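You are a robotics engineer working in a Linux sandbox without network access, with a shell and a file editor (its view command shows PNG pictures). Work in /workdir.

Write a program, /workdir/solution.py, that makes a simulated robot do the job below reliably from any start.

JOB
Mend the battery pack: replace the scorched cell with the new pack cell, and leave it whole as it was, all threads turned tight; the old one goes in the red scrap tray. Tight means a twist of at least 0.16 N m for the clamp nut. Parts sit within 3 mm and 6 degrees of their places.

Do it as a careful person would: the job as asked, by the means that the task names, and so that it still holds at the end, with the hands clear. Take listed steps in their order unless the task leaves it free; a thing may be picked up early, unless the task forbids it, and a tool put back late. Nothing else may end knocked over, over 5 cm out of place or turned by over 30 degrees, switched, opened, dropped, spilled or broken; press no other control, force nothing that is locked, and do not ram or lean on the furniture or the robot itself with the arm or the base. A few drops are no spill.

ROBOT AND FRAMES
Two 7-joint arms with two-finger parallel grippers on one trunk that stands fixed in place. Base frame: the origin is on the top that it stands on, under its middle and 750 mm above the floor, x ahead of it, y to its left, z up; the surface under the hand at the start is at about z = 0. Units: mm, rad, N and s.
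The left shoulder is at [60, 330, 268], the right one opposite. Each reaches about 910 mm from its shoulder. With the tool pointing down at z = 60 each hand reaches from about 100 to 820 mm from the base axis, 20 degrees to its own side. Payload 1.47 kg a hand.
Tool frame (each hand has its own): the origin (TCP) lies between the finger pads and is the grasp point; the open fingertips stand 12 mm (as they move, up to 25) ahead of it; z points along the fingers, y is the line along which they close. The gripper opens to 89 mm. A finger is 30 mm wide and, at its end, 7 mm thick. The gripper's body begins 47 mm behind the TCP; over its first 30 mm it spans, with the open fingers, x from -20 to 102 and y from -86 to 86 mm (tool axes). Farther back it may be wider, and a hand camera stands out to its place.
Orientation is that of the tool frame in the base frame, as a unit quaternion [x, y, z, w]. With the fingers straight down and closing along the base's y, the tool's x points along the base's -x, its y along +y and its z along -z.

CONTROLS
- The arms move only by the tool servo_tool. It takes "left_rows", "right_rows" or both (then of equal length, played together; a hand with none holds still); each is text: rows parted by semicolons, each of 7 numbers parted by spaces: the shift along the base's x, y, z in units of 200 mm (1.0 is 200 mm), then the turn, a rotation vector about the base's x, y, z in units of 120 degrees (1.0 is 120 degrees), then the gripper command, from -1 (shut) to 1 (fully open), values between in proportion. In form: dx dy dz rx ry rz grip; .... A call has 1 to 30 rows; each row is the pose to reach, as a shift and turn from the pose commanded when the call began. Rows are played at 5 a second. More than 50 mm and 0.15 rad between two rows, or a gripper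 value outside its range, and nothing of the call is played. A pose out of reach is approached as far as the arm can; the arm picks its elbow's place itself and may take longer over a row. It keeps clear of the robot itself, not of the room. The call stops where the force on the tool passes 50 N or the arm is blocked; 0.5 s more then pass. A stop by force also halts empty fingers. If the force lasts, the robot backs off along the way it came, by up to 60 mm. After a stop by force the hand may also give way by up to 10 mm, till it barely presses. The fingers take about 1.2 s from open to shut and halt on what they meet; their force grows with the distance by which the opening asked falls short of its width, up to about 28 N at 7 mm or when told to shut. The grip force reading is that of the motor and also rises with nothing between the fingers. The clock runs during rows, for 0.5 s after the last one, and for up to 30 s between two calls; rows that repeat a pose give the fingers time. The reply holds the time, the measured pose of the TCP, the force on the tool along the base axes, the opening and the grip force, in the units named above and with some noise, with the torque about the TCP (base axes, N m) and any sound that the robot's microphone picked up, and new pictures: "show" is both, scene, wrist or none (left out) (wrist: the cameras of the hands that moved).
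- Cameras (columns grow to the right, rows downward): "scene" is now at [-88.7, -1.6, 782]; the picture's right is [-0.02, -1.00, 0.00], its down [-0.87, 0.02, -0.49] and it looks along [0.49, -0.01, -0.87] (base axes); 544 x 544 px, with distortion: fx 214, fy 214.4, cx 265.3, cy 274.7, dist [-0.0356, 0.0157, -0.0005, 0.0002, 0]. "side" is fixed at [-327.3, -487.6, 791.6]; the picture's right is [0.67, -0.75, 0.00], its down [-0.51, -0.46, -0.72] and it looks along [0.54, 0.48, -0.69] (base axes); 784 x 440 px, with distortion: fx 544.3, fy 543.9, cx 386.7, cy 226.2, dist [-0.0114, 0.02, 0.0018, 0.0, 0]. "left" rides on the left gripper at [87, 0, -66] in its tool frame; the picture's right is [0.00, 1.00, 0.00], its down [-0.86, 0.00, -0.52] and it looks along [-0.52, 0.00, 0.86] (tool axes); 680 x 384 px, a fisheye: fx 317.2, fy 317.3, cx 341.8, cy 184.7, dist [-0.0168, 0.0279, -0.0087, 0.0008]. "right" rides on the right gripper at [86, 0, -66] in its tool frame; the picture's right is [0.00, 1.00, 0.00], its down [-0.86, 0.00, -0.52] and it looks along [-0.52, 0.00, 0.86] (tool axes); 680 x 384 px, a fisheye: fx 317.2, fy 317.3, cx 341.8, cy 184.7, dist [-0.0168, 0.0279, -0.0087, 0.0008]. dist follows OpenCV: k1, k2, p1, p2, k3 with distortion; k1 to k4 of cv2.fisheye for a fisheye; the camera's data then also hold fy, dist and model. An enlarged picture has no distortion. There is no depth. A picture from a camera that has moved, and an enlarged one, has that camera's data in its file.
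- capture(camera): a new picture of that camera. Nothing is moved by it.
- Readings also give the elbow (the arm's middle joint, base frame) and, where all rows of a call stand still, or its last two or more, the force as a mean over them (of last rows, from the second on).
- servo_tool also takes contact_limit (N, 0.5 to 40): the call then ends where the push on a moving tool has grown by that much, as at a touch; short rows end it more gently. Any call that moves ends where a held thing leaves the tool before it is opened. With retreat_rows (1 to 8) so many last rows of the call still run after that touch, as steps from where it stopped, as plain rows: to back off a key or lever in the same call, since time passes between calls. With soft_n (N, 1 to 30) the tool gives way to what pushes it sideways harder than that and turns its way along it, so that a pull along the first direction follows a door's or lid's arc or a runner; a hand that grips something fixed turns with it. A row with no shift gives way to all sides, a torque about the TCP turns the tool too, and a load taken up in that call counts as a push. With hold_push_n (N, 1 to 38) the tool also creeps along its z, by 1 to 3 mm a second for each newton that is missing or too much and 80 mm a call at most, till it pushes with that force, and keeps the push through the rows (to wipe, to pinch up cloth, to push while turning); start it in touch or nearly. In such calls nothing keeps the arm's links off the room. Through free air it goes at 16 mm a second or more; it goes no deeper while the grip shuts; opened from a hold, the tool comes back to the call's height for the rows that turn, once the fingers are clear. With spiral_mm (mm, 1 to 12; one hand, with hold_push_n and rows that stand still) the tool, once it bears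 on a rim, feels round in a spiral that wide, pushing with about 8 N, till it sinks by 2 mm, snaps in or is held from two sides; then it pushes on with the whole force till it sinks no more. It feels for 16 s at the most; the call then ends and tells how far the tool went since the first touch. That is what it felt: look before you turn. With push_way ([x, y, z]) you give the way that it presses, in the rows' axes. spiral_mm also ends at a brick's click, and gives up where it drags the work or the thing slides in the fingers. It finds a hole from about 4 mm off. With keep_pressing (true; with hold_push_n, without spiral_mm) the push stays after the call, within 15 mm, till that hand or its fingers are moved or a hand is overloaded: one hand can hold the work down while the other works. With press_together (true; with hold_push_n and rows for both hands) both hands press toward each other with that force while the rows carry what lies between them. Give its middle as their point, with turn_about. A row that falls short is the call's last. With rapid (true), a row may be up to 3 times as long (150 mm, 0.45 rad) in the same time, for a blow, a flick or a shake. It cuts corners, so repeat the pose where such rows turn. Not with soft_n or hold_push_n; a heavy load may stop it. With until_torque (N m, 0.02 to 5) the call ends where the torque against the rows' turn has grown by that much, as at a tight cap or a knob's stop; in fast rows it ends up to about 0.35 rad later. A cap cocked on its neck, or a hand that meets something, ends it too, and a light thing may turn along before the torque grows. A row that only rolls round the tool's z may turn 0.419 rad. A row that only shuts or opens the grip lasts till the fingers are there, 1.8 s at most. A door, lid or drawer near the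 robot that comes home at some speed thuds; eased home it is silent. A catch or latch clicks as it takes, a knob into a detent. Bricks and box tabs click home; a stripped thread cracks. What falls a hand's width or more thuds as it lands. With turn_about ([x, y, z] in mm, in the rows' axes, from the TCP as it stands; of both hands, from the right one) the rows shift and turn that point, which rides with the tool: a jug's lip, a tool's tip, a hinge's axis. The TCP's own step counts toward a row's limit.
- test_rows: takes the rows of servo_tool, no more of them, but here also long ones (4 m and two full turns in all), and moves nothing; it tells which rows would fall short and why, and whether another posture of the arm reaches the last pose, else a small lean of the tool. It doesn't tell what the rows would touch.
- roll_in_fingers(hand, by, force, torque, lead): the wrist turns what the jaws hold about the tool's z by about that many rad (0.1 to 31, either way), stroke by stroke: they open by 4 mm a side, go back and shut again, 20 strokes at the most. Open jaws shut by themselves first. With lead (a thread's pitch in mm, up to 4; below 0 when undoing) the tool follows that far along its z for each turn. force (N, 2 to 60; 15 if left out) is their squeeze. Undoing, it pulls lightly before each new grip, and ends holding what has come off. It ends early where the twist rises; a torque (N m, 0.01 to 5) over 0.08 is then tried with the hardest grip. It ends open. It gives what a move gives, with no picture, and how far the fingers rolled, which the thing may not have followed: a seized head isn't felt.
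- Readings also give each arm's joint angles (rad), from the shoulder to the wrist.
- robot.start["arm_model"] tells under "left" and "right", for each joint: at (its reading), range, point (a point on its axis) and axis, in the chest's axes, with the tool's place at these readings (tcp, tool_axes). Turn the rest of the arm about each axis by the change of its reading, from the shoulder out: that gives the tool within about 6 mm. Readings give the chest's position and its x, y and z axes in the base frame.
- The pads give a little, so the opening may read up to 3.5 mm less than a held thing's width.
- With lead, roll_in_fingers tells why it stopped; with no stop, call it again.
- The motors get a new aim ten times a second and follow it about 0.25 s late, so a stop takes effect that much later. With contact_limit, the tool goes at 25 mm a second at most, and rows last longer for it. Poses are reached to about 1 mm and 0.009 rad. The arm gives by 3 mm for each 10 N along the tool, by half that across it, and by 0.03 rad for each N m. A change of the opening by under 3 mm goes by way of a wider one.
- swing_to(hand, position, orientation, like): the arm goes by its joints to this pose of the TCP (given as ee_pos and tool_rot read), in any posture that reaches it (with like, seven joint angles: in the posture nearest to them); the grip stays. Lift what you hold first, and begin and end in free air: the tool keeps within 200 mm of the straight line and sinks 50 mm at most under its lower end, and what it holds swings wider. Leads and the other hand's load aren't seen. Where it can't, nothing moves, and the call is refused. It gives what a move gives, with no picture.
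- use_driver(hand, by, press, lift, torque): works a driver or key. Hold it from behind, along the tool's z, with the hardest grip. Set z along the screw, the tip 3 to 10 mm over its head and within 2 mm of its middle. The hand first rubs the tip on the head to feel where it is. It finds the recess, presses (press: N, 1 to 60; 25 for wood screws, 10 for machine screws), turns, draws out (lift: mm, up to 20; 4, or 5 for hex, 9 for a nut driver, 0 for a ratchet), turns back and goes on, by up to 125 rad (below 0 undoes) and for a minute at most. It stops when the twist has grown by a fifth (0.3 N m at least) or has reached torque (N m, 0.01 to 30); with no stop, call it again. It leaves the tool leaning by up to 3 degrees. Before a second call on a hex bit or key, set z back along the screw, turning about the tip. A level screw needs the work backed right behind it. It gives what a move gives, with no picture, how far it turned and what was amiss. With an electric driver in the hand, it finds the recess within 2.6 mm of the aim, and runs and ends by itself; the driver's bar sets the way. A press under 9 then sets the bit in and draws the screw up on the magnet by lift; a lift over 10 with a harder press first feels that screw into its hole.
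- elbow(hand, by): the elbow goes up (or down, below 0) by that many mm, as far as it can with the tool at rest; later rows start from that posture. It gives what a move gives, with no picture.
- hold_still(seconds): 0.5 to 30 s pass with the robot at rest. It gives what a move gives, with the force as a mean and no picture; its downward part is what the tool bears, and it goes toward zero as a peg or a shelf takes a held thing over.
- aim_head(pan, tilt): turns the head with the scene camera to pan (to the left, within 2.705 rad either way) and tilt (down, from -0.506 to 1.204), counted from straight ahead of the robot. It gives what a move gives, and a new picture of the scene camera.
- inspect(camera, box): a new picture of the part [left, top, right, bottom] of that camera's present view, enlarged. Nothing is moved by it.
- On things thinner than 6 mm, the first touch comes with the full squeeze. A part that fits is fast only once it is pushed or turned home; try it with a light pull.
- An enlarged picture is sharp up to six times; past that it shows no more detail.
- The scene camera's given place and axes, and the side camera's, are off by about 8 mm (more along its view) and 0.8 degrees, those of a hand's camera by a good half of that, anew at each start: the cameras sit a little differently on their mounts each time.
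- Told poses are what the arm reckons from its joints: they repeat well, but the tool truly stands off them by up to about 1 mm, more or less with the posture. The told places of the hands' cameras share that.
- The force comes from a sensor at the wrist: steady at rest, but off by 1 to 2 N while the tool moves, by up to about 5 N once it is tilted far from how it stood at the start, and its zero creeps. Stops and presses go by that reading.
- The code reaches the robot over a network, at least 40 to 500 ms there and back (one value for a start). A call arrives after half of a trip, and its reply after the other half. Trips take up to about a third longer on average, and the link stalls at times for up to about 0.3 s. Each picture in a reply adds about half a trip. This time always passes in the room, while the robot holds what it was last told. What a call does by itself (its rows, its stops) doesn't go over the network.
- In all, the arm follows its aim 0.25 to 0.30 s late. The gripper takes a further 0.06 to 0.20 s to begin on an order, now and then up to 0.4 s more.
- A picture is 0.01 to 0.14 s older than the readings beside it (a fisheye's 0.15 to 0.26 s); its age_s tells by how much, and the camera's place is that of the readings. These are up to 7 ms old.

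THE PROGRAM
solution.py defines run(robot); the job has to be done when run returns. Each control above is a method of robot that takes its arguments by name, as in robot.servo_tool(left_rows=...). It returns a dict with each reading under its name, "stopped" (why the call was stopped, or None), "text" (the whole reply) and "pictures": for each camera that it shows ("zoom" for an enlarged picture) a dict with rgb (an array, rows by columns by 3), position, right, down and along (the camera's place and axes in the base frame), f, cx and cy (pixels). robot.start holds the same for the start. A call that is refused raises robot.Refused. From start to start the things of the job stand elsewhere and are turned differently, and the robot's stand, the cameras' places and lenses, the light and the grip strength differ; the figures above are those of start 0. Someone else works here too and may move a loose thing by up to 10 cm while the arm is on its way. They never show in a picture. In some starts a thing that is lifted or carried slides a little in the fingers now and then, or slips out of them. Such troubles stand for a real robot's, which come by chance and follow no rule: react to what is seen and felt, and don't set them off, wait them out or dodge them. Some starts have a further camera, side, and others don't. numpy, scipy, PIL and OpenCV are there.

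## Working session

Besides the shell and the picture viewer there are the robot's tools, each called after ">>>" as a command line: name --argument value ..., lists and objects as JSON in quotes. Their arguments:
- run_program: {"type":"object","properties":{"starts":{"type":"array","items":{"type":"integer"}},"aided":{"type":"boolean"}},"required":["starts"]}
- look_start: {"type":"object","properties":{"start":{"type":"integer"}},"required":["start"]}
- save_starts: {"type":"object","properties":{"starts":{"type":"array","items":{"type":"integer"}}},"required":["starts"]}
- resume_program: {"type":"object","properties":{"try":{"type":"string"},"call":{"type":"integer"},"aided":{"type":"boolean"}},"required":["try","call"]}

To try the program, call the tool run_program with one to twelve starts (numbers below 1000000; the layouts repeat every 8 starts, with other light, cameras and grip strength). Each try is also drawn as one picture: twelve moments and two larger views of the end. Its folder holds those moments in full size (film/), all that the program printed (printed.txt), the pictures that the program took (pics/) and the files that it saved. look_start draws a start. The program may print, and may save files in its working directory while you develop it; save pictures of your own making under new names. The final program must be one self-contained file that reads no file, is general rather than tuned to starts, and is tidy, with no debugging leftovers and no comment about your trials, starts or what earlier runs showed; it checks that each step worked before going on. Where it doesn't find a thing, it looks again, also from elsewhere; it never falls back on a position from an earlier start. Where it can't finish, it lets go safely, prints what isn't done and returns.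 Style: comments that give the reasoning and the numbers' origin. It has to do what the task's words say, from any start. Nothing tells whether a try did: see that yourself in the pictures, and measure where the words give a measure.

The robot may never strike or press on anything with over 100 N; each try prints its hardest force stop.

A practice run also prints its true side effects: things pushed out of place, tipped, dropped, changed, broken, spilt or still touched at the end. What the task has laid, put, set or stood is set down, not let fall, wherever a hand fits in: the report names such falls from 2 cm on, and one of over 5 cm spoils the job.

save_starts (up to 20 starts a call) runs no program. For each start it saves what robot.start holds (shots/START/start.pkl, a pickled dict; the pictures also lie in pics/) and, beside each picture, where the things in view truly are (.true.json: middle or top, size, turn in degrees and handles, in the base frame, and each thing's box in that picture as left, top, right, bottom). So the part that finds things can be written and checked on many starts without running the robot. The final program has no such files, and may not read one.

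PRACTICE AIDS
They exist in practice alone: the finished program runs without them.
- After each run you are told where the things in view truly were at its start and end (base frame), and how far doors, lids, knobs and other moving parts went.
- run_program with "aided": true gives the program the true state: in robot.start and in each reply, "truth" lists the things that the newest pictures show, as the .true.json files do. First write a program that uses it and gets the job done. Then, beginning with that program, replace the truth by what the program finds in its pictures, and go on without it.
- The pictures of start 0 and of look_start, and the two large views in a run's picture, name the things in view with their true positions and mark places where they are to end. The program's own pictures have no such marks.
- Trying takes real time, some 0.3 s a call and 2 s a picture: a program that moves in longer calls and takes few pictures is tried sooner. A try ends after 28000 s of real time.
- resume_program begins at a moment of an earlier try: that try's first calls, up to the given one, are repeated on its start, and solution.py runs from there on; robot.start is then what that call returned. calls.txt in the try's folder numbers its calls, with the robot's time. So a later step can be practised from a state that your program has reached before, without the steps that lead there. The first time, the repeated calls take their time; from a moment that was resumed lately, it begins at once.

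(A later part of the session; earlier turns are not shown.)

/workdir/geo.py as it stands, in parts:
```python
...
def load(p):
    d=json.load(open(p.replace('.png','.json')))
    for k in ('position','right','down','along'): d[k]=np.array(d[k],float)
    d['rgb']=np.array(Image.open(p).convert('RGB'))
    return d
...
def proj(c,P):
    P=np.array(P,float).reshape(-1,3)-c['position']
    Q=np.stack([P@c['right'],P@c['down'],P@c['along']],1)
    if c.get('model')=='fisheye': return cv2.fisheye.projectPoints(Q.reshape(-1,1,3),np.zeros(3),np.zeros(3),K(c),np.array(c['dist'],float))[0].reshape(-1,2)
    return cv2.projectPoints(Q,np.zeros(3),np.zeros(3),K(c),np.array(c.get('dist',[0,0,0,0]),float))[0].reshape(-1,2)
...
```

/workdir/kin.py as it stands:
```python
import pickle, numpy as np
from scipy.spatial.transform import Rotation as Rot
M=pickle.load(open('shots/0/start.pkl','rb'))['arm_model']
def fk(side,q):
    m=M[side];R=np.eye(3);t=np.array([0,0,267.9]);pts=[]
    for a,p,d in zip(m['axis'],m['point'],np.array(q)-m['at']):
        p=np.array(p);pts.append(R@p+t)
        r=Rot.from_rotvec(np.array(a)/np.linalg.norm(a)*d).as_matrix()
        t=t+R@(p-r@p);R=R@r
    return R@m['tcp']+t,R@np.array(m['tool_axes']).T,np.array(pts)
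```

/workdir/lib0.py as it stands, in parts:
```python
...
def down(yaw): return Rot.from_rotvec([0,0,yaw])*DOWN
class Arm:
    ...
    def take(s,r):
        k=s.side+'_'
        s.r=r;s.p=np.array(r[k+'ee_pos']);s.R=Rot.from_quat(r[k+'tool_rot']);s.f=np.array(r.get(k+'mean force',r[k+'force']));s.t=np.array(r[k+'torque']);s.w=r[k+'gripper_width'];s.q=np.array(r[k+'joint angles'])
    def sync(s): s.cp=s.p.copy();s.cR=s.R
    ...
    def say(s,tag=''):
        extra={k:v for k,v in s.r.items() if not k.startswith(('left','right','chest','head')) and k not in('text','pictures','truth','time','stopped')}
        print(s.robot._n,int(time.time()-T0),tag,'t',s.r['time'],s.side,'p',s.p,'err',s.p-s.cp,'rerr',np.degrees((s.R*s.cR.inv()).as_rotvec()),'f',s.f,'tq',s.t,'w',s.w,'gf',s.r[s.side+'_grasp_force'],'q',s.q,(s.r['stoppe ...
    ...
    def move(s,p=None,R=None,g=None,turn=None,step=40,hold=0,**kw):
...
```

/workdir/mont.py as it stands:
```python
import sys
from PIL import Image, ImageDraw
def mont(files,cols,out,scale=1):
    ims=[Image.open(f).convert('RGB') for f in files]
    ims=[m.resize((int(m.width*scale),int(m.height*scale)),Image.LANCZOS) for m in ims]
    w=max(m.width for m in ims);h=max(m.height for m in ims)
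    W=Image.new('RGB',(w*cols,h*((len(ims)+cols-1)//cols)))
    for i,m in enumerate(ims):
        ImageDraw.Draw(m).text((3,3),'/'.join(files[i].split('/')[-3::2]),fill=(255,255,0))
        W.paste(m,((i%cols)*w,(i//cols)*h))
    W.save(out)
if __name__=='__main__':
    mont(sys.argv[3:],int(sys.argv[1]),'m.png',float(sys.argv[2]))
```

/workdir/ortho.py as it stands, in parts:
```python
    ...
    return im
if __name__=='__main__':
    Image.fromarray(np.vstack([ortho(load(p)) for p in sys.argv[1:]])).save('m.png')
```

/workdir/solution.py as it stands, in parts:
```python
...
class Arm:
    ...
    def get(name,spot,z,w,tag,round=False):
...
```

```bash
cd /workdir && grep -A42 "INHAND over_nut" runs/016_start19/printed.txt | sed 's/ q \[[^]]*\]//; s/  */ /g' | cut -c1-150 | head -90; ls runs/016_start19 | head -30 | tr '\n' ' '
```

```text
 INHAND over_nut [-0.1 0.4 20.1] yaw 140 tilt 0
273 607 t 520.4 r [107. 52.6 152.2] yaw 37 e [0. 0. 0.2] f [-0.2 0.3 -0.3] tq 0.0 w 25.6 gf 27.2 
274 611 t 523.6 r [106.5 53.1 140.9] yaw 37 e [-0.5 0.5 2.9] f [-0.5 1.9 -2.6] tq 0.02 w 25.6 gf 27.2 stopped in row 13 (right hand): the force on the
275 612 t 524.5 r [106.5 53.1 140.9] yaw 37 e [-0.5 0.5 1. ] f [-0.4 3.2 -1.7] tq 0.02 w 25.6 gf 26.6 
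276 617 t 527.8 r [106.8 52.7 139.6] yaw -233 e [-0.2 0.1 0.4] f [-0.6 4.2 -0.9] tq 0.03 w 25.6 gf 26.6 
277 622 t 532.5 r [106.4 52.6 139.2] yaw 37 e [-0.5 -0.4 0. ] f [-1.1 1.5 -0.2] tq 0.02 w 25.2 gf 26.1 
278 629 t 535.6 r [107.2 52.7 138.4] yaw -233 e [ 0.3 -0.3 0. ] f [-0.5 -0.2 0.3] tq -0.01 w 25.2 gf 26.6 
279 635 t 540.3 r [106.9 52.8 138.3] yaw 37 e [ 0. -0.2 -0.1] f [-1.1 0.9 0.2] tq 0.03 w 25.2 gf 26.8 
280 640 t 543.4 r [107.3 53. 137.6] yaw -233 e [ 0.4 0. -0.1] f [-0.2 -0.1 0. ] tq 0.01 w 25.2 gf 27.4 
281 643 t 548.3 r [106.7 52.5 138. ] yaw 37 e [-0.2 -0.5 0.3] f [0.3 0.1 0.2] tq 0.02 w 25.2 gf 27.4 
282 649 t 551.4 r [106.9 52.6 137.3] yaw -233 e [ 0. -0.4 0.4] f [ 0. -0.2 0.4] tq 0.03 w 25.2 gf 27.2 
283 652 t 555.9 r [106.9 52.9 136.8] yaw 37 e [ 0. -0.1 -0.1] f [-1.1 1.2 -0.2] tq 0.03 w 25.2 gf 27.5 
284 659 t 559.0 r [107. 53.3 135.8] yaw -233 e [ 0.1 0.3 -0.3] f [-1.1 -0.3 0.4] tq 0.03 w 25.2 gf 27.1 
285 663 t 563.9 r [106.8 52.6 136.7] yaw 37 e [-0.1 -0.4 0.5] f [-0.7 2.7 0.1] tq 0.02 w 25.2 gf 26.5 
286 671 t 567.0 r [107.4 52.7 135.9] yaw -233 e [ 0.5 -0.3 0.5] f [2. 0.2 2.8] tq -0.02 w 25.2 gf 26.7 
287 676 t 571.9 r [107.2 52.9 135.6] yaw 37 e [ 0.3 -0.1 0.2] f [-0.9 2.4 0.1] tq 0.0 w 25.2 gf 26.5 
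288 684 t 575.0 r [106.9 52.9 134.8] yaw -233 e [ 0. -0.1 0.2] f [-0.7 0.7 0.1] tq 0.03 w 25.2 gf 26.8 
289 689 t 579.7 r [106.9 53. 134.6] yaw 37 e [ 0. 0. -0.1] f [-1.2 1. -0.2] tq 0.02 w 25.2 gf 27.1 
290 697 t 582.8 r [107.2 53.1 133.8] yaw -233 e [ 0.3 0.1 -0.1] f [-0.3 0.1 0.1] tq 0.02 w 25.2 gf 27.0 
291 702 t 587.7 r [106.9 52.9 133.4] yaw 37 e [ 0. -0.1 -0.5] f [-0.1 0.1 0.7] tq -0.01 w 25.2 gf 26.7 
292 713 t 591.2 r [107. 52.9 132.6] yaw -233 e [ 0.1 -0.1 -0.6] f [-0.7 0.4 0.2] tq 0.09 w 25.2 gf 27.4 
293 720 t 596.1 r [106.8 52.7 132.5] yaw 37 e [-0.1 -0.3 -0.7] f [-0.5 1.1 -0.2] tq 0.06 w 25.2 gf 26.8 
294 724 t 597.4 r [107.1 53.1 132.4] yaw -233 e [0.2 0.1 0. ] f [-0.9 1.6 -0.3] tq -0.04 w 25.2 gf 26.7 stopped in row 3 (right hand): the torque grew
295 729 t 600.1 r [107.3 53.2 132.6] yaw -32 e [0.2 0.1 0.2] f [ 0.3 1.4 -0.2] tq -0.05 w 25.2 gf 27.7 
296 731 t 601.0 r [107.3 53.2 132.5] yaw -39 e [0.2 0.1 0.1] f [-0.1 1.1 0. ] tq 0.1 w 25.2 gf 26.7 
297 734 t 601.9 r [107.3 53.2 132.5] yaw -45 e [0.2 0.1 0.1] f [ 0. -0.1 0.2] tq 0.13 w 25.2 gf 26.2 
298 737 t 602.8 r [107.3 53.2 132.4] yaw -52 e [0.2 0.1 0. ] f [-0.5 0.6 -0.1] tq 0.12 w 25.2 gf 26.5 
299 739 t 603.7 r [107.3 53.2 132.4] yaw -59 e [0.2 0.1 0. ] f [-0.1 0.1 0.1] tq 0.17 w 25.2 gf 26.6 
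300 742 t 604.6 r [107.3 53.2 132.4] yaw -66 e [0.2 0.1 0. ] f [ 0.3 0.2 -0.1] tq 0.2 w 25.2 gf 27.3 
301 746 t 605.5 r [107.4 53.3 132.4] yaw -73 e [0.3 0.2 0. ] f [1.8 0.3 0.3] tq 0.19 w 25.2 gf 27.2 
302 749 t 606.5 r [107.4 53.3 132.4] yaw -80 e [0.3 0.2 0. ] f [1.1 0.8 0. ] tq 0.19 w 25.2 gf 27.1 
303 752 t 607.4 r [107.4 53.3 132.4] yaw -87 e [0.3 0.2 0. ] f [ 0.8 -0.1 0.6] tq 0.22 w 25.2 gf 27.2 
304 755 t 608.2 r [107.4 53.3 132.3] yaw -94 e [ 0.3 0.2 -0.1] f [ 1.2 -0.1 0.6] tq 0.22 w 25.2 gf 27.2 
305 759 t 609.1 r [107.3 53.3 132.4] yaw -100 e [0.2 0.2 0. ] f [2.6 0.1 0.1] tq 0.28 w 25.2 gf 26.9 
306 761 t 610.4 r [106.9 53.3 132.2] yaw -100 e [-0.2 0.2 -0.2] f [ 0.3 0.1 -0. ] tq 0.0 w 36.4 gf 0.1 
307 762 t 611.3 r [107. 52.8 170.2] yaw -100 e [ 0.1 -0.2 0.2] f [-0.3 0. -0.2] tq 0.01 w 36.4 gf 0.1 
308 763 t 612.6 r [108. -11.2 194.4] yaw -89 e [ 0. -0.2 -0.6] f [-0.3 0.1 -0.3] tq -0.01 w 36.4 gf 0.1 
{'name': 'clamp nut', 'centre': [108.0, 53.0, 113.0], 'size': [26.0, 26.0, 15.0], 'yaw': 160.0, 'tilt': 0, 'foot_top_z': [106.0, 121.0], 'c': array([1
310 769 t 617.0 r [ 409.9 -470.7 154.7] yaw -90 e [-0.1 -0.7 -0.3] f [-0.1 0.2 -0.4] tq -0.01 w 36.4 gf 0.1 
311 770 t 618.1 r [ 409.5 -469.6 117.8] yaw -90 e [-0.5 0.4 -0.2] f [-0.5 0. -0.2] tq 0.0 w 42.4 gf 0.1 
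313 772 t 619.6 r [ 409.6 -470.6 62.9] yaw -90 e [-0.4 0.4 -0.1] f [-0.3 0.3 -0.1] tq 0.0 w 42.4 gf 0.1 
315 775 t 620.7 r [ 409.7 -471.2 47.8] yaw -90 e [-0.3 -0.2 -0.2] f [-0.2 0.3 -0.3] tq 0.0 w 42.4 gf 0.1 
316 776 t 622.4 r [ 409.6 -470.8 27.8] yaw -90 e [-0.4 0.2 -0.2] f [-0.4 0.2 -0.2] tq 0.0 w 42.4 gf 0.2 
--
 INHAND over_nut [ 0. -0.2 20.3] yaw 143 tilt 0
328 801 t 637.6 r [108.8 -74.9 152.5] yaw 37 e [-0.2 -0. 0.5] f [-0.2 0.1 -0.3] tq 0.01 w 25.6 gf 27.6 
329 805 t 640.4 r [108.7 -74.8 143.4] yaw 37 e [-0.3 0.1 5.4] f [-0.1 0.5 0. ] tq 0.01 w 25.6 gf 27.2 stopped in row 11 (right hand): the force on the
330 808 t 641.3 r [108.7 -74.7 143.3] yaw 37 e [-0.3 0.2 0.9] f [-0.4 -0.5 2.2] tq 0.01 w 25.6 gf 26.5 
331 819 t 644.5 r [109.2 -74.4 143.1] yaw -233 e [0.2 0.5 1.4] f [ 1.6 -1.3 5.6] tq 0.02 w 25.6 gf 26.7 
332 827 t 649.9 r [108.6 -75.5 141.9] yaw 37 e [-0.5 -0.5 0.2] f [-1. 0.3 0. ] tq 0.0 w 25.6 gf 26.8 
333 836 t 653.0 r [109.1 -75.4 142.2] yaw -233 e [-0. -0.4 1.3] f [-0.2 -0.5 4. ] tq 0.01 w 25.6 gf 27.0 
334 844 t 658.3 r [109.3 -75. 140.8] yaw 37 e [ 0.2 -0. -0.1] f [-0.7 0.5 1.6] tq 0.02 w 25.6 gf 26.7 
335 853 t 661.4 r [109.1 -75.1 141.2] yaw -233 e [-0. -0.1 1. ] f [-0.5 0.1 3.6] tq 0.02 w 25.6 gf 27.3 
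336 863 t 666.5 r [108.7 -75.5 139.9] yaw 37 e [-0.4 -0.5 -0.2] f [-0.4 0.1 0. ] tq 0.01 w 25.2 gf 27.1 
337 871 t 669.9 r [108.9 -76.4 138.2] yaw -233 e [-0.2 -1.4 -1.2] f [-1.3 -1.9 5. ] tq -0.05 w 25.2 gf 27.7 stopped in row 12 (right hand): the torque
338 876 t 674.0 r [108.8 -76.5 138.4] yaw -32 e [-0.1 -0.1 0.2] f [-0.9 -0.9 0.4] tq 0.02 w 26.0 gf 26.7 
339 878 t 674.9 r [108.7 -76.5 138.4] yaw -39 e [-0.2 -0.1 0.2] f [-1.5 -1. 1.7] tq 0.15 w 26.0 gf 26.7 
340 880 t 675.7 r [108.6 -76.3 138.4] yaw -45 e [-0.3 0.1 0.2] f [-1.6 0.9 -0.2] tq 0.15 w 25.6 gf 27.0 
341 882 t 676.6 r [108.5 -76.3 138.4] yaw -52 e [-0.4 0.1 0.2] f [-1.5 1.4 -0.3] tq 0.11 w 25.2 gf 27.1 
342 884 t 677.5 r [108.4 -76.1 138.4] yaw -59 e [-0.5 0.3 0.2] f [-1. 0.6 0.3] tq 0.14 w 24.8 gf 26.7 
343 886 t 678.4 r [108.5 -76.1 138.4] yaw -66 e [-0.4 0.3 0.2] f [-0.5 0. 0.3] tq 0.16 w 25.2 gf 26.8 
344 888 t 679.3 r [108.5 -76.1 138.3] yaw -73 e [-0.4 0.3 0.1] f [-0.2 -0.1 0. ] tq 0.19 w 25.2 gf 26.7 
345 890 t 680.2 r [108.4 -76.1 138.3] yaw -80 e [-0.5 0.3 0.1] f [-1.3 -0.1 -0.1] tq 0.15 w 25.2 gf 27.3 
346 892 t 681.1 r [108.6 -76.1 138.3] yaw -87 e [-0.3 0.3 0.1] f [-1.9 0. -0.1] tq 0.19 w 25.2 gf 26.8 
347 895 t 682.0 r [108.4 -76.1 138.3] yaw -94 e [-0.5 0.3 0.1] f [-0.9 -0.1 0.6] tq 0.17 w 25.2 gf 27.1 
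348 897 t 682.9 r [108.4 -76.1 138.3] yaw -100 e [-0.5 0.3 0.1] f [-0.1 1.9 -0.1] tq 0.17 w 25.2 gf 27.0 
349 899 t 683.8 r [108.5 -76.2 138.3] yaw -107 e [-0.4 0.2 0.1] f [-2.9 0.9 0.2] tq 0.2 w 25.2 gf 26.8 
350 902 t 684.7 r [108.4 -76.2 138.2] yaw -114 e [-0.5 0.2 0. ] f [ 0. 0.7 -0.3] tq 0.15 w 25.2 gf 26.7 
351 904 t 685.6 r [108.5 -76.1 138.2] yaw -121 e [-0.4 0.3 0. ] f [-3. 0.4 0.4] tq 0.27 w 25.2 gf 27.3 
352 906 t 686.9 r [108.6 -76.1 138.2] yaw -121 e [-0.3 0.3 0. ] f [-1.1 0.2 -0. ] tq 0.0 w 36.0 gf 0.2 
353 907 t 687.8 r [109.6 -75. 170.7] yaw -121 e [ 0.5 -0. 0.7] f [-0.3 0.3 -0.2] tq -0.01 w 36.0 gf 0.1 
354 909 t 689.7 r [108. -10.9 195.2] yaw -89 e [0. 0.1 0.2] f [-0.5 0.4 -0.1] tq 0.0 w 36.0 gf 0.0 
{'name': 'clamp nut', 'centre': [108.0, -76.0, 120.0], 'size': [26.0, 26.0, 15.0], 'yaw': 106.0, 'tilt': 0, 'foot_top_z': [113.0, 128.0], 'c': array([
FINISHED
 
calls.txt film film.png pics printed.txt solution.py v000_survey.json v000_survey.png v001_cal0left.json v001_cal0left.png v002_cal1left.json v002_cal1left.png v003_cal2left.json v003_cal2left.png v004_cal3left.json v004_cal3left.png v005_cal4left.json v005_cal4left.png v006_cal0right.json v006_cal0right.png v007_cal1right.json v007_cal1right.png v008_cal2right.json v008_cal2right.png v009_cal3right.json v009_cal3right.png v010_cal4right.json v010_cal4right.png v011_nuts0.json v011_nuts0.png 
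```

```bash
cd /workdir && cat > qplot.py <<'EOF'
import sys,re,numpy as np,cv2
from kin import fk
ims=[]
for d in sys.argv[1:]:
    im=np.full((260,1500,3),255,np.uint8)
    for y in (-3,-2,-1,0,1,2,3): cv2.line(im,(0,130-40*y),(1500,130-40*y),(200,200,200))
    last={};lo={'l':[],'r':[]}
    for l in open(d+'/printed.txt'):
        m=re.search(r' t ([\d.]+) ([lr]) .* q \[([^]]*)\]',l)
        if not m: continue
        t=float(m[1]);q=np.array(m[3].split(),float);s=m[2]
        lo[s].append(fk({'l':'left','r':'right'}[s],q)[2][3])
        if s in last and t-last[s][0]<30:
            for j,c in zip((0,1,2,3,6),((0,0,255),(0,160,0),(255,0,0),(0,0,0),(200,0,200))): cv2.line(im,(int(last[s][0]*2),int(130-40*last[s][1][j])),(int(t*2),int(130-40*q[j])),c,1 if s=='r' else 2)
        last[s]=(t,q)
    for s in lo:
        if lo[s]: print(d,s,np.min(lo[s],0).round(),np.max(lo[s],0).round())
    ims.append(im)
cv2.imwrite('m.png',np.vstack(ims))
EOF
python3 qplot.py runs/016_start{18,19,20,23}; grep -B8 -A3 "INHAND carried_lid" runs/016_start21/printed.txt | cut -c1-130 | tail -3;  grep -A8 "INHAND carried_old" runs/016_start21/printed.txt | cut -c1-170
```

```text
runs/016_start18 l [-157.  299.  470.] [ 48. 410. 564.]
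runs/016_start18 r [-190. -627.  234.] [ 154. -222.  565.]
runs/016_start19 l [-190.  264.  422.] [ 95. 383. 563.]
runs/016_start19 r [-171. -627.  234.] [ 243. -194.  565.]
runs/016_start20 l [-173.  335.  454.] [ -5. 435. 548.]
runs/016_start20 r [-211. -623.  290.] [ 112. -193.  565.]
runs/016_start23 l [-194.  278.  419.] [ 69. 492. 566.]
runs/016_start23 r [-160. -628.  234.] [ 149. -185.  565.]
89 335 t 238.7 r [ 324.  -359.9   38.2] yaw -90 e [-1.   0.1  0.2] f [0.5 0.5 0.1] tq 0.01 w 40.0 gf 28.3 q [-0.1 -0.3 -0.1  3.  -
90 337 t 240.8 r [ 324.5 -360.    26.8] yaw -90 e [-0.5  0.   4.8] f [0.1 0.3 0.3] tq 0.0 w 40.0 gf 27.5 q [-0.  -0.2 -0.1  3.  -0
91 338 t 241.8 r [ 324.5 -360.    26.8] yaw -90 e [-0.5  0.   0. ] f [0.2 0.4 0.1] tq 0.01 w 48.9 gf 0.0 q [-0.  -0.2 -0.1  3.  -0
   INHAND carried_old [-0.7  0.6 48. ] yaw 0 tilt 2
149 416 t 320.2 r [ 254.7 -353.7   96.7] yaw -190 e [-0.3  0.1  0.7] f [0.  0.5 0.1] tq 0.01 w 18.5 gf 28.0 q [-0.5 -1.   0.5  3.1  0.5  1.  -0.3]  
150 417 t 322.4 r [ 254.9 -353.9   84.8] yaw -190 e [-0.1 -0.1  4.8] f [0.6 0.1 0.8] tq 0.01 w 18.5 gf 27.7 q [-0.4 -0.9  0.5  3.1  0.5  0.9 -0.3] stopped in row 8 (right
151 418 t 323.5 r [ 254.8 -353.9   84.7] yaw -190 e [-0.2 -0.1 -0.1] f [0.6 0.4 0.5] tq 0.0 w 32.0 gf 0.2 q [-0.4 -0.9  0.5  3.1  0.5  0.9 -0.3]  
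152 419 t 324.7 r [ 254.3 -354.4  149.9] yaw -190 e [-0.7 -0.6 -0.1] f [ 0.4 -0.1  0.4] tq 0.0 w 32.0 gf 0.1 q [-0.5 -1.1  0.4  3.   0.3  1.2 -0.2]  
154 421 t 326.6 r [ 330.  -370.3  300. ] yaw -180 e [ 0.  -0.3  0. ] f [0.  0.3 0.4] tq 0.0 w 32.0 gf 0.1 q [-0.6 -0.8  0.3  2.4  0.2  1.4 -0.4]  
156 424 t 328.5 l [224.9 305.6 200. ] yaw 180 e [-0.1 -0.4  0. ] f [0.4 0.  0.5] tq 0.01 w 39.5 gf 0.1 q [ 0.2 -0.9 -0.1  2.8 -0.   1.5  0.2]  
158 426 t 329.8 l [225.1 305.9 125.5] yaw 180 e [ 0.1 -0.1  0.5] f [0.3 0.2 0.4] tq 0.01 w 39.5 gf 0.1 q [ 0.2 -0.8 -0.1  3.  -0.   1.2  0.1]  
160 428 t 330.7 l [231.1 305.6 104.7] yaw 180 e [-0.4 -0.4  0.6] f [-0.2 -0.2  0.1] tq -0.01 w 39.5 gf 0.1 q [ 0.2 -0.7 -0.1  3.  -0.   1.1  0.1]  
```

View /workdir/m.png

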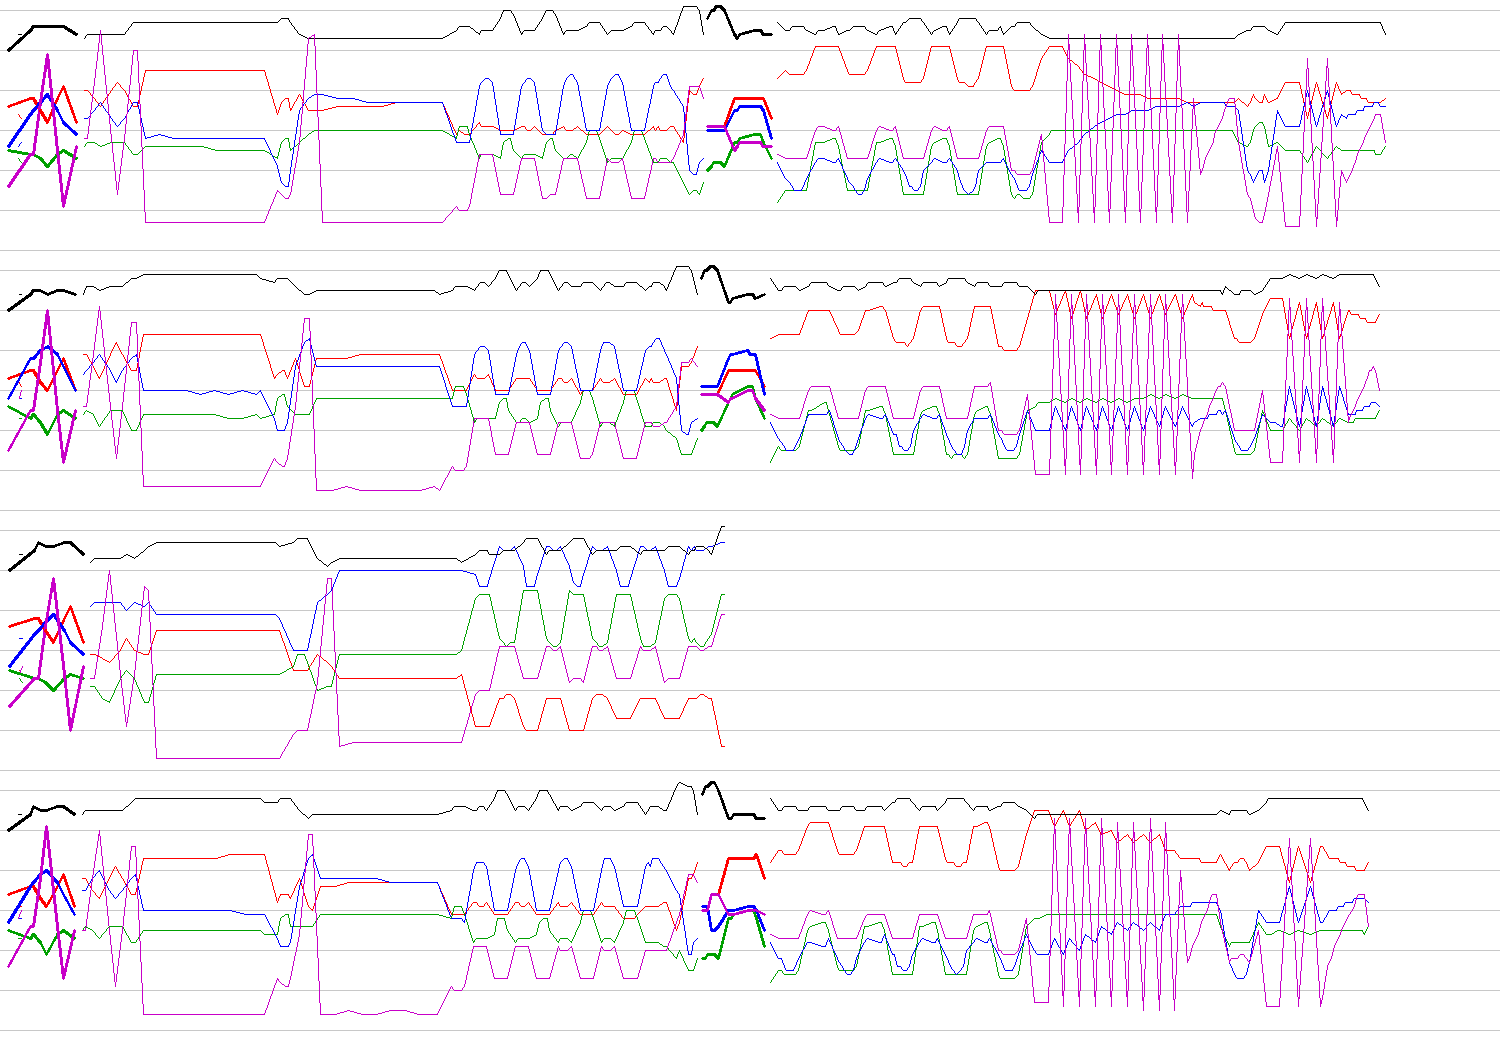

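```bash
cd /workdir && cat > meas.py <<'EOF'
from geo import *
import glob
from scipy.spatial.transform import Rotation as Rot
def tool_ortho(c,o,a,b,ra,rb,s):
    A,B=np.meshgrid(np.arange(*ra,s),np.arange(*rb,s))
    P=np.array(o)+A.reshape(-1,1)*a+B.reshape(-1,1)*b
    P=Rot.from_quat(c['quat']).apply(P)+c['tcp']
    uv=proj(c,P).astype(np.float32).reshape(*A.shape,2)
    im=cv2.remap(c['rgb'],uv[...,0],uv[...,1],cv2.INTER_CUBIC)
    im=(255*(im/255.)**0.6).astype(np.uint8)
    for g in range(-200,200,10):
        if ra[0]<g<ra[1]: im[::4,int((g-ra[0])/s)]=(255,255,0);cv2.putText(im,str(g),(int((g-ra[0])/s),10),0,.35,(255,0,255))
        if rb[0]<g<rb[1]: im[int((g-rb[0])/s),::4]=(255,255,0);cv2.putText(im,str(g),(0,int((g-rb[0])/s)),0,.35,(255,0,255))
    return im
def L(tag,s=18,k=0): return load(sorted(glob.glob(f'runs/016_start{s}/v*_{tag}.png'))[k])
if __name__=='__main__':
    ims=[tool_ortho(L('parked_nut'),[13,0,0],np.array([0,1,0]),np.array([0,0,1]),(-85,85),(-55,30),0.2)]
    for t,z in (('lid',16),('board',15),('pad',18),('bar',19.5)):
        ims.append(tool_ortho(L('carried_'+t),[0,0,z if t!='board' else 18],np.array([1,0,0]),np.array([0,1,0]),(-85,85),(-24,24),0.2))
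    Image.fromarray(np.vstack(ims)).save('m.png');print(L('parked_nut')['w'])
EOF
python3 meas.py
```

```text
34.3
```

View /workdir/m.png

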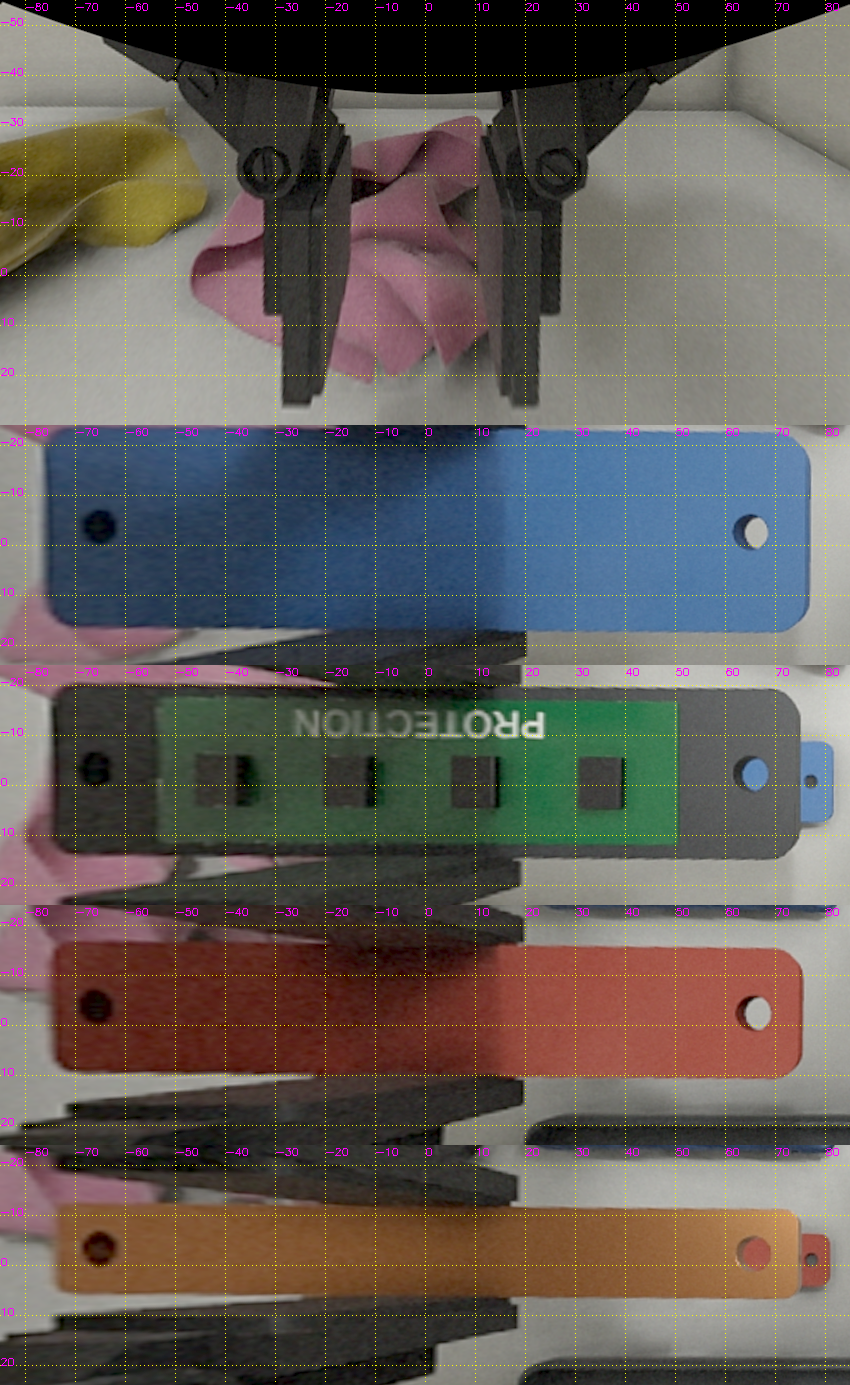

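```bash
cd /workdir && cat > e.py <<'EOF'
def run(robot):
    L=Arm(robot,'left');R=Arm(robot,'right')
    for A,p,y,like in ((L,[330,330,330],180,[0,-0.8,0,2.3,0,1.5,0]),(R,[330,-330,330],-180,[0,-0.8,0,2.3,0,1.5,0])):
        A.move(A.cp*[1,1,0]+Z*400)
        r=robot.swing_to(hand=A.side,position=[p[0],p[1],400],orientation=down(rad(y)).as_quat().tolist(),like=like);A.take(r);A.sync();A.say('swing')
    print(r['text'][-300:])
    R.move([330,-130,400],g=18)
    L.move([330,180,430],down(rad(90))*Rot.from_rotvec([0,rad(100),0]),hold=2,show='wrist')
    print(R.p,R.R.as_quat())
    print(' '*2000)
EOF
cat lib0.py e.py > solution.py; python3 - <<'EOF'
import json,glob
seen={}
for f in glob.glob('/workdir/shots/*/pics/*.true.json')+glob.glob('/workdir/runs/016_start18/v*.json'):
    d=json.load(open(f));d=d['truth'] if isinstance(d,dict) and 'truth' in d else d
    if isinstance(d,dict): d=list(d.values())[0]
    for t in d:
        if isinstance(t,dict): seen.setdefault(t['name'],(t.get('centre',t.get('top')),t.get('size'),t.get('yaw'),t.get('foot_top_z')))
for k,v in seen.items(): print(k,v)
EOF
```

```text
Traceback (most recent call last):
  File "<stdin>", line 6, in <module>
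TypeError: 'float' object is not iterable
```

>>> run_program --starts '[17]' --aided true

```text
start 17: the program ran to its end; ended at 16 s after 6 calls; force stops 0; side effects: none; picture: runs/017_start17/film.png
truly, at the start (base frame, mm): battery pack base middle [131.0, 45.0, 59.0], turned -83.0 degrees; pack cell middle [126.0, 83.0, 42.0], turned -83.0 degrees; pack cell middle [129.0, 58.0, 42.0], turned -83.0 degrees; pack cell middle [170.0, 326.0, 37.0], turned -86.0 degrees; pack cell middle [136.0, 6.0, 42.0], turned -83.0 degrees; cell spacer middle [131.0, 45.0, 60.0], turned -83.0 degrees; copper bus bar middle [131.0, 45.0, 78.0], turned -83.0 degrees; pressure pad middle [131.0, 45.0, 85.0], turned -83.0 degrees; protection board middle [131.0, 45.0, 94.0], turned -83.0 degrees; pack lid middle [131.0, 45.0, 102.0], turned -83.0 degrees; clamp nut middle [123.0, 108.0, 114.0], turned -83.0 degrees; clamp nut middle [139.0, -19.0, 114.0], turned -83.0 degrees; scorched cell middle [132.0, 32.0, 42.0], turned -83.0 degrees; red scrap tray top [189.0, -347.0, 4.0], turned -124.0 degrees; leaflet middle [547.0, 445.0, 133.0], turned -90.0 degrees; dust blower middle [328.0, 335.0, 56.0], turned -85.0 degrees
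truly, at the end (base frame, mm): battery pack base middle [131.0, 45.0, 59.0], turned -83.0 degrees; pack cell middle [126.0, 83.0, 42.0], turned -83.0 degrees; pack cell middle [129.0, 58.0, 42.0], turned -83.0 degrees; pack cell middle [170.0, 326.0, 37.0], turned -86.0 degrees; pack cell middle [136.0, 6.0, 42.0], turned -83.0 degrees; cell spacer middle [131.0, 45.0, 60.0], turned -83.0 degrees; copper bus bar middle [131.0, 45.0, 78.0], turned -83.0 degrees; pressure pad middle [131.0, 45.0, 85.0], turned -83.0 degrees; protection board middle [131.0, 45.0, 94.0], turned -83.0 degrees; pack lid middle [131.0, 45.0, 102.0], turned -83.0 degrees; clamp nut middle [123.0, 108.0, 114.0], turned -83.0 degrees; clamp nut middle [139.0, -19.0, 114.0], turned -83.0 degrees; scorched cell middle [132.0, 32.0, 42.0], turned -83.0 degrees; red scrap tray top [189.0, -347.0, 4.0], turned -124.0 degrees; leaflet middle [318.0, 15.0, 133.0], turned -90.0 degrees; dust blower middle [328.0, 335.0, 56.0], turned -85.0 degrees
1.0, 0.0, 0.0], [0.0, 1.0, 0.0], [0.0, 0.0, 1.0]]
head pan, tilt: [-0.042, 1.18]
6 7  t 11.8 right p [ 329.9 -128.9  399.6] err [-0.1  1.1 -0.4] rerr [-0.34  0.    0.  ] f [ 0.1 -0.1 -0.1] tq [0.   0.01 0.01] w 17.7 gf 0.0 q [ 0.07 -0.5   0.4   1.97  0.18  1.64  0.44]  
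7 11  t 16.0 left p [330.3 180.1 430.7] err [0.3 0.1 0.7] rerr [ 0.31  0.28 -0.08] f [-0.14 -0.03  0.  ] tq [0.   0.   0.01] w 88.8 gf 0.1 q [ 1.02 -1.37 -1.02  2.76  0.79  0.89 -1.69]  
[ 329.9 -128.9  399.6] [ 1. -0.  0.  0.]
```

```bash
cd /workdir && grep swing runs/017_start17/printed.txt | cut -c1-250; python3 - <<'EOF'
import json,glob
from meas import *
c=load(sorted(glob.glob('runs/017_start17/pics/*left.png'))[-1]);c['tcp']=[329.9,-128.9,399.6];c['quat']=[1,0,0,0]
im=tool_ortho(c,[0,0,0],np.array([1,0,0]),np.array([0,0,1]),(-90,150),(-260,40),0.33)
Image.fromarray(im).save('m.png')
seen={}
for f in glob.glob('/workdir/runs/016_start18/v*.json'):
    for t in json.load(open(f))['truth']: seen.setdefault(t['name'],(t.get('centre',t.get('top')),t.get('size'),t.get('yaw'),t.get('foot_top_z')))
for k,v in seen.items(): print(k,v)
EOF
```

```text
3 3 swing t 5.3 left p [329.9 329.6 399.3] err [0. 0. 0.] rerr [0. 0. 0.] f [0.1 0.1 0.2] tq [-0.01  0.01  0.  ] w 88.8 gf 0.0 q [ 0.   -0.66  0.    2.12 -0.    1.68  0.  ]  
5 6 swing t 9.8 right p [ 330.1 -330.   399.8] err [0. 0. 0.] rerr [0. 0. 0.] f [ 0.4 -0.3  0. ] tq [ 0.04  0.07 -0.01] w 88.8 gf 0.1 q [-0.01 -0.66  0.01  2.12  0.01  1.68 -0.  ]  
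battery pack base ([138.0, 31.0, 59.0], [170.0, 90.0, 118.0], -95.0, [0.0, 118.0])
pack cell ([142.0, 70.0, 43.0], [18.0, 18.0, 65.0], -95.0, [10.0, 75.0])
cell spacer ([138.0, 31.0, 60.0], [146.0, 34.0, 8.0], -95.0, [56.0, 64.0])
pressure pad ([138.0, 31.0, 85.0], [146.0, 26.0, 8.0], -95.0, [81.0, 89.0])
protection board ([138.0, 31.0, 95.0], [146.0, 34.0, 11.0], -95.0, [89.0, 100.0])
pack lid ([325.0, -360.0, 5.0], [150.0, 40.0, 10.0], -90.0, [0.0, 10.0])
clamp nut ([410.0, -470.0, 8.0], [26.0, 26.0, 15.0], 55.0, [0.0, 15.0])
scorched cell ([233.0, -300.0, 37.0], [18.0, 18.0, 65.0], 170.0, [4.0, 69.0])
red scrap tray ([210.0, -329.0, 4.0], [122.0, 68.0], -106.0, None)
scrap tray ([210.0, -329.0, 13.0], [130.0, 76.0, 26.0], -106.0, [0.0, 26.0])
pink microfibre cloth ([317.0, -593.0, 14.0], None, None, None)
cloth tray ([543.0, -255.0, 11.0], [350.0, 190.0, 22.0], -90.0, [0.0, 22.0])
copper bus bar ([400.0, -359.0, 11.0], [146.0, 18.0, 6.0], -90.0, [8.0, 14.0])
output flange ([28.0, -185.0, 25.0], [48.0, 48.0, 49.0], -102.0, [0.0, 49.0])
spares tray ([200.0, 304.0, 6.0], [110.0, 70.0, 12.0], -57.0, [0.0, 12.0])
dust blower ([328.0, 335.0, 56.0], [47.0, 47.0, 112.0], -85.0, [0.0, 112.0])
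leaflet ([318.0, 15.0, 133.0], [420.0, 193.0, 265.0], -90.0, [0.0, 265.0])
yellow microfibre cloth ([108.0, -586.0, 16.0], None, None, None)
```

View /workdir/m.png

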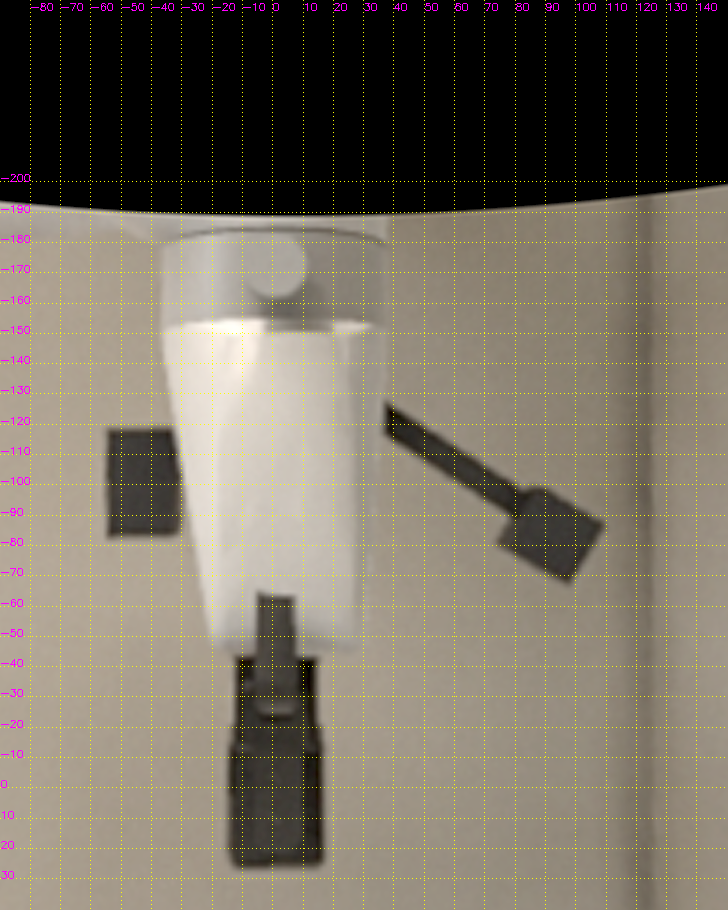

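```bash
cd /workdir && cat > col.py <<'EOF'
from meas import *
import colorsys,collections
np.set_printoptions(precision=2,suppress=True,linewidth=200)
def white(rgb):
    p=rgb[::3,::3].reshape(-1,3).astype(float);p=p[p.max(1)<250];m=p.min(1)
    lo,hi=np.percentile(m,[75,95]);return np.median(p[(m>=lo)&(m<=hi)],0)
st=collections.defaultdict(list)
for s in (16,18,19,20,21,23):
    ws={'left':[],'right':[]}
    for f in sorted(glob.glob(f'runs/016_start{s}/v*.png')):
        c=load(f)
        if 'dist' not in c: continue
        w=white(c['rgb']);ws[c['side']].append(w);tag=f.split('_',2)[2][:-4]
        name={'lid':'pack lid','board':'protection board','pad':'pressure pad','bar':'copper bus bar','nut':'clamp nut','survey':'scrap tray','new':'spares tray'}.get(tag.split('_')[-1])
        if not name or tag.startswith('beside') or (name=='spares tray' and tag!='new'): continue
        ts=[t for t in c['truth'] if t['name']==name]
        if not ts: continue
        t=min(ts,key=lambda t:np.linalg.norm(np.array(t['centre'])-c['tcp']))
        a=np.radians(t['yaw']);u=np.array([np.cos(a),np.sin(a),0]);v=np.array([-u[1],u[0],0])
        P=np.r_[t['centre'][:2],t['foot_top_z'][1] if 'tray' not in name else 4]+np.linspace(-1,1,9)[:,None]*u*(45 if 'nut' not in name else 7)+v*(8 if name in('protection board','clamp nut') else 0)
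        uv=proj(c,P).round().astype(int);ok=(uv>=0).all(1)&(uv[:,0]<680)&(uv[:,1]<384);uv=uv[ok]
        for p in cv2.GaussianBlur(c['rgb'],(0,0),1)[uv[:,1],uv[:,0]]/w:
            h,sa,va=colorsys.rgb_to_hsv(*p);st[name].append([(h*360+60)%360-60,sa,va])
    for k in ws: w=np.array(ws[k]);print(s,k,np.median(w,0),'g',w[:,1].min(),w[:,1].max(),'r/g',np.ptp(w[:,0]/w[:,1]).round(3))
for k,v in st.items(): print(k,np.percentile(v,[1,5,50,95,99],axis=0).T.round(2).tolist())
EOF
python3 col.py; python3 mont.py 4 0.55 runs/016_start{16,18,19,20,21,23}/v*_{survey,top_bar}.png runs/016_start{18,19,21,23}/v*_{near_cells,hole}.png $(for s in 18 19 21 23; do ls runs/016_start$s/v*_fetch_bar.png | head -1; ls runs/016_start$s/v???_new.png | head -1; done)
```

```text
16 left [157. 158. 145.] g 149.0 168.0 r/g 0.006
16 right [157. 146. 131.] g 118.0 166.0 r/g 0.022
18 left [140. 140. 131.] g 113.0 157.0 r/g 0.017
18 right [148.5 147.5 138.5] g 114.0 172.0 r/g 0.025
19 left [161. 155. 141.] g 147.0 165.0 r/g 0.02
19 right [143.5 136.  119.5] g 107.0 166.0 r/g 0.024
20 left [188. 182. 169.] g 178.0 193.0 r/g 0.01
20 right [188. 184. 172.] g 141.0 207.0 r/g 0.018
21 left [162. 155. 143.] g 134.0 179.0 r/g 0.015
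21 right [160.  156.  146.5] g 123.0 182.0 r/g 0.017
23 left [164. 154. 140.] g 141.0 170.0 r/g 0.008
23 right [174.5 166.5 154. ] g 135.0 198.0 r/g 0.013
scrap tray [[0.1, 0.61, 2.18, 3.45, 3.62], [0.52, 0.53, 0.6, 0.68, 0.7], [0.75, 0.82, 1.05, 1.11, 1.11]]
clamp nut [[-53.82, -21.67, 80.46, 271.44, 287.9], [0.01, 0.01, 0.06, 0.39, 0.63], [0.01, 0.02, 0.12, 0.37, 0.6]]
pack lid [[215.7, 216.18, 217.56, 219.75, 220.99], [0.61, 0.64, 0.72, 0.77, 0.78], [0.3, 0.38, 0.74, 1.09, 1.16]]
protection board [[-36.33, 60.98, 136.31, 142.87, 150.41], [0.02, 0.08, 0.54, 0.75, 0.78], [0.09, 0.14, 0.31, 0.52, 0.56]]
pressure pad [[3.27, 4.63, 5.9, 6.87, 7.21], [0.66, 0.69, 0.77, 0.86, 0.9], [0.23, 0.3, 0.71, 0.95, 1.03]]
copper bus bar [[20.79, 21.32, 23.16, 25.16, 26.0], [0.62, 0.66, 0.76, 0.82, 0.85], [0.4, 0.43, 0.7, 1.02, 1.17]]
spares tray [[35.18, 37.33, 133.49, 139.36, 140.46], [0.27, 0.3, 0.38, 0.88, 0.91], [0.35, 0.4, 0.68, 0.85, 0.87]]ls: cannot access 'runs/016_start21/v*_fetch_bar.png': No such file or directory
```

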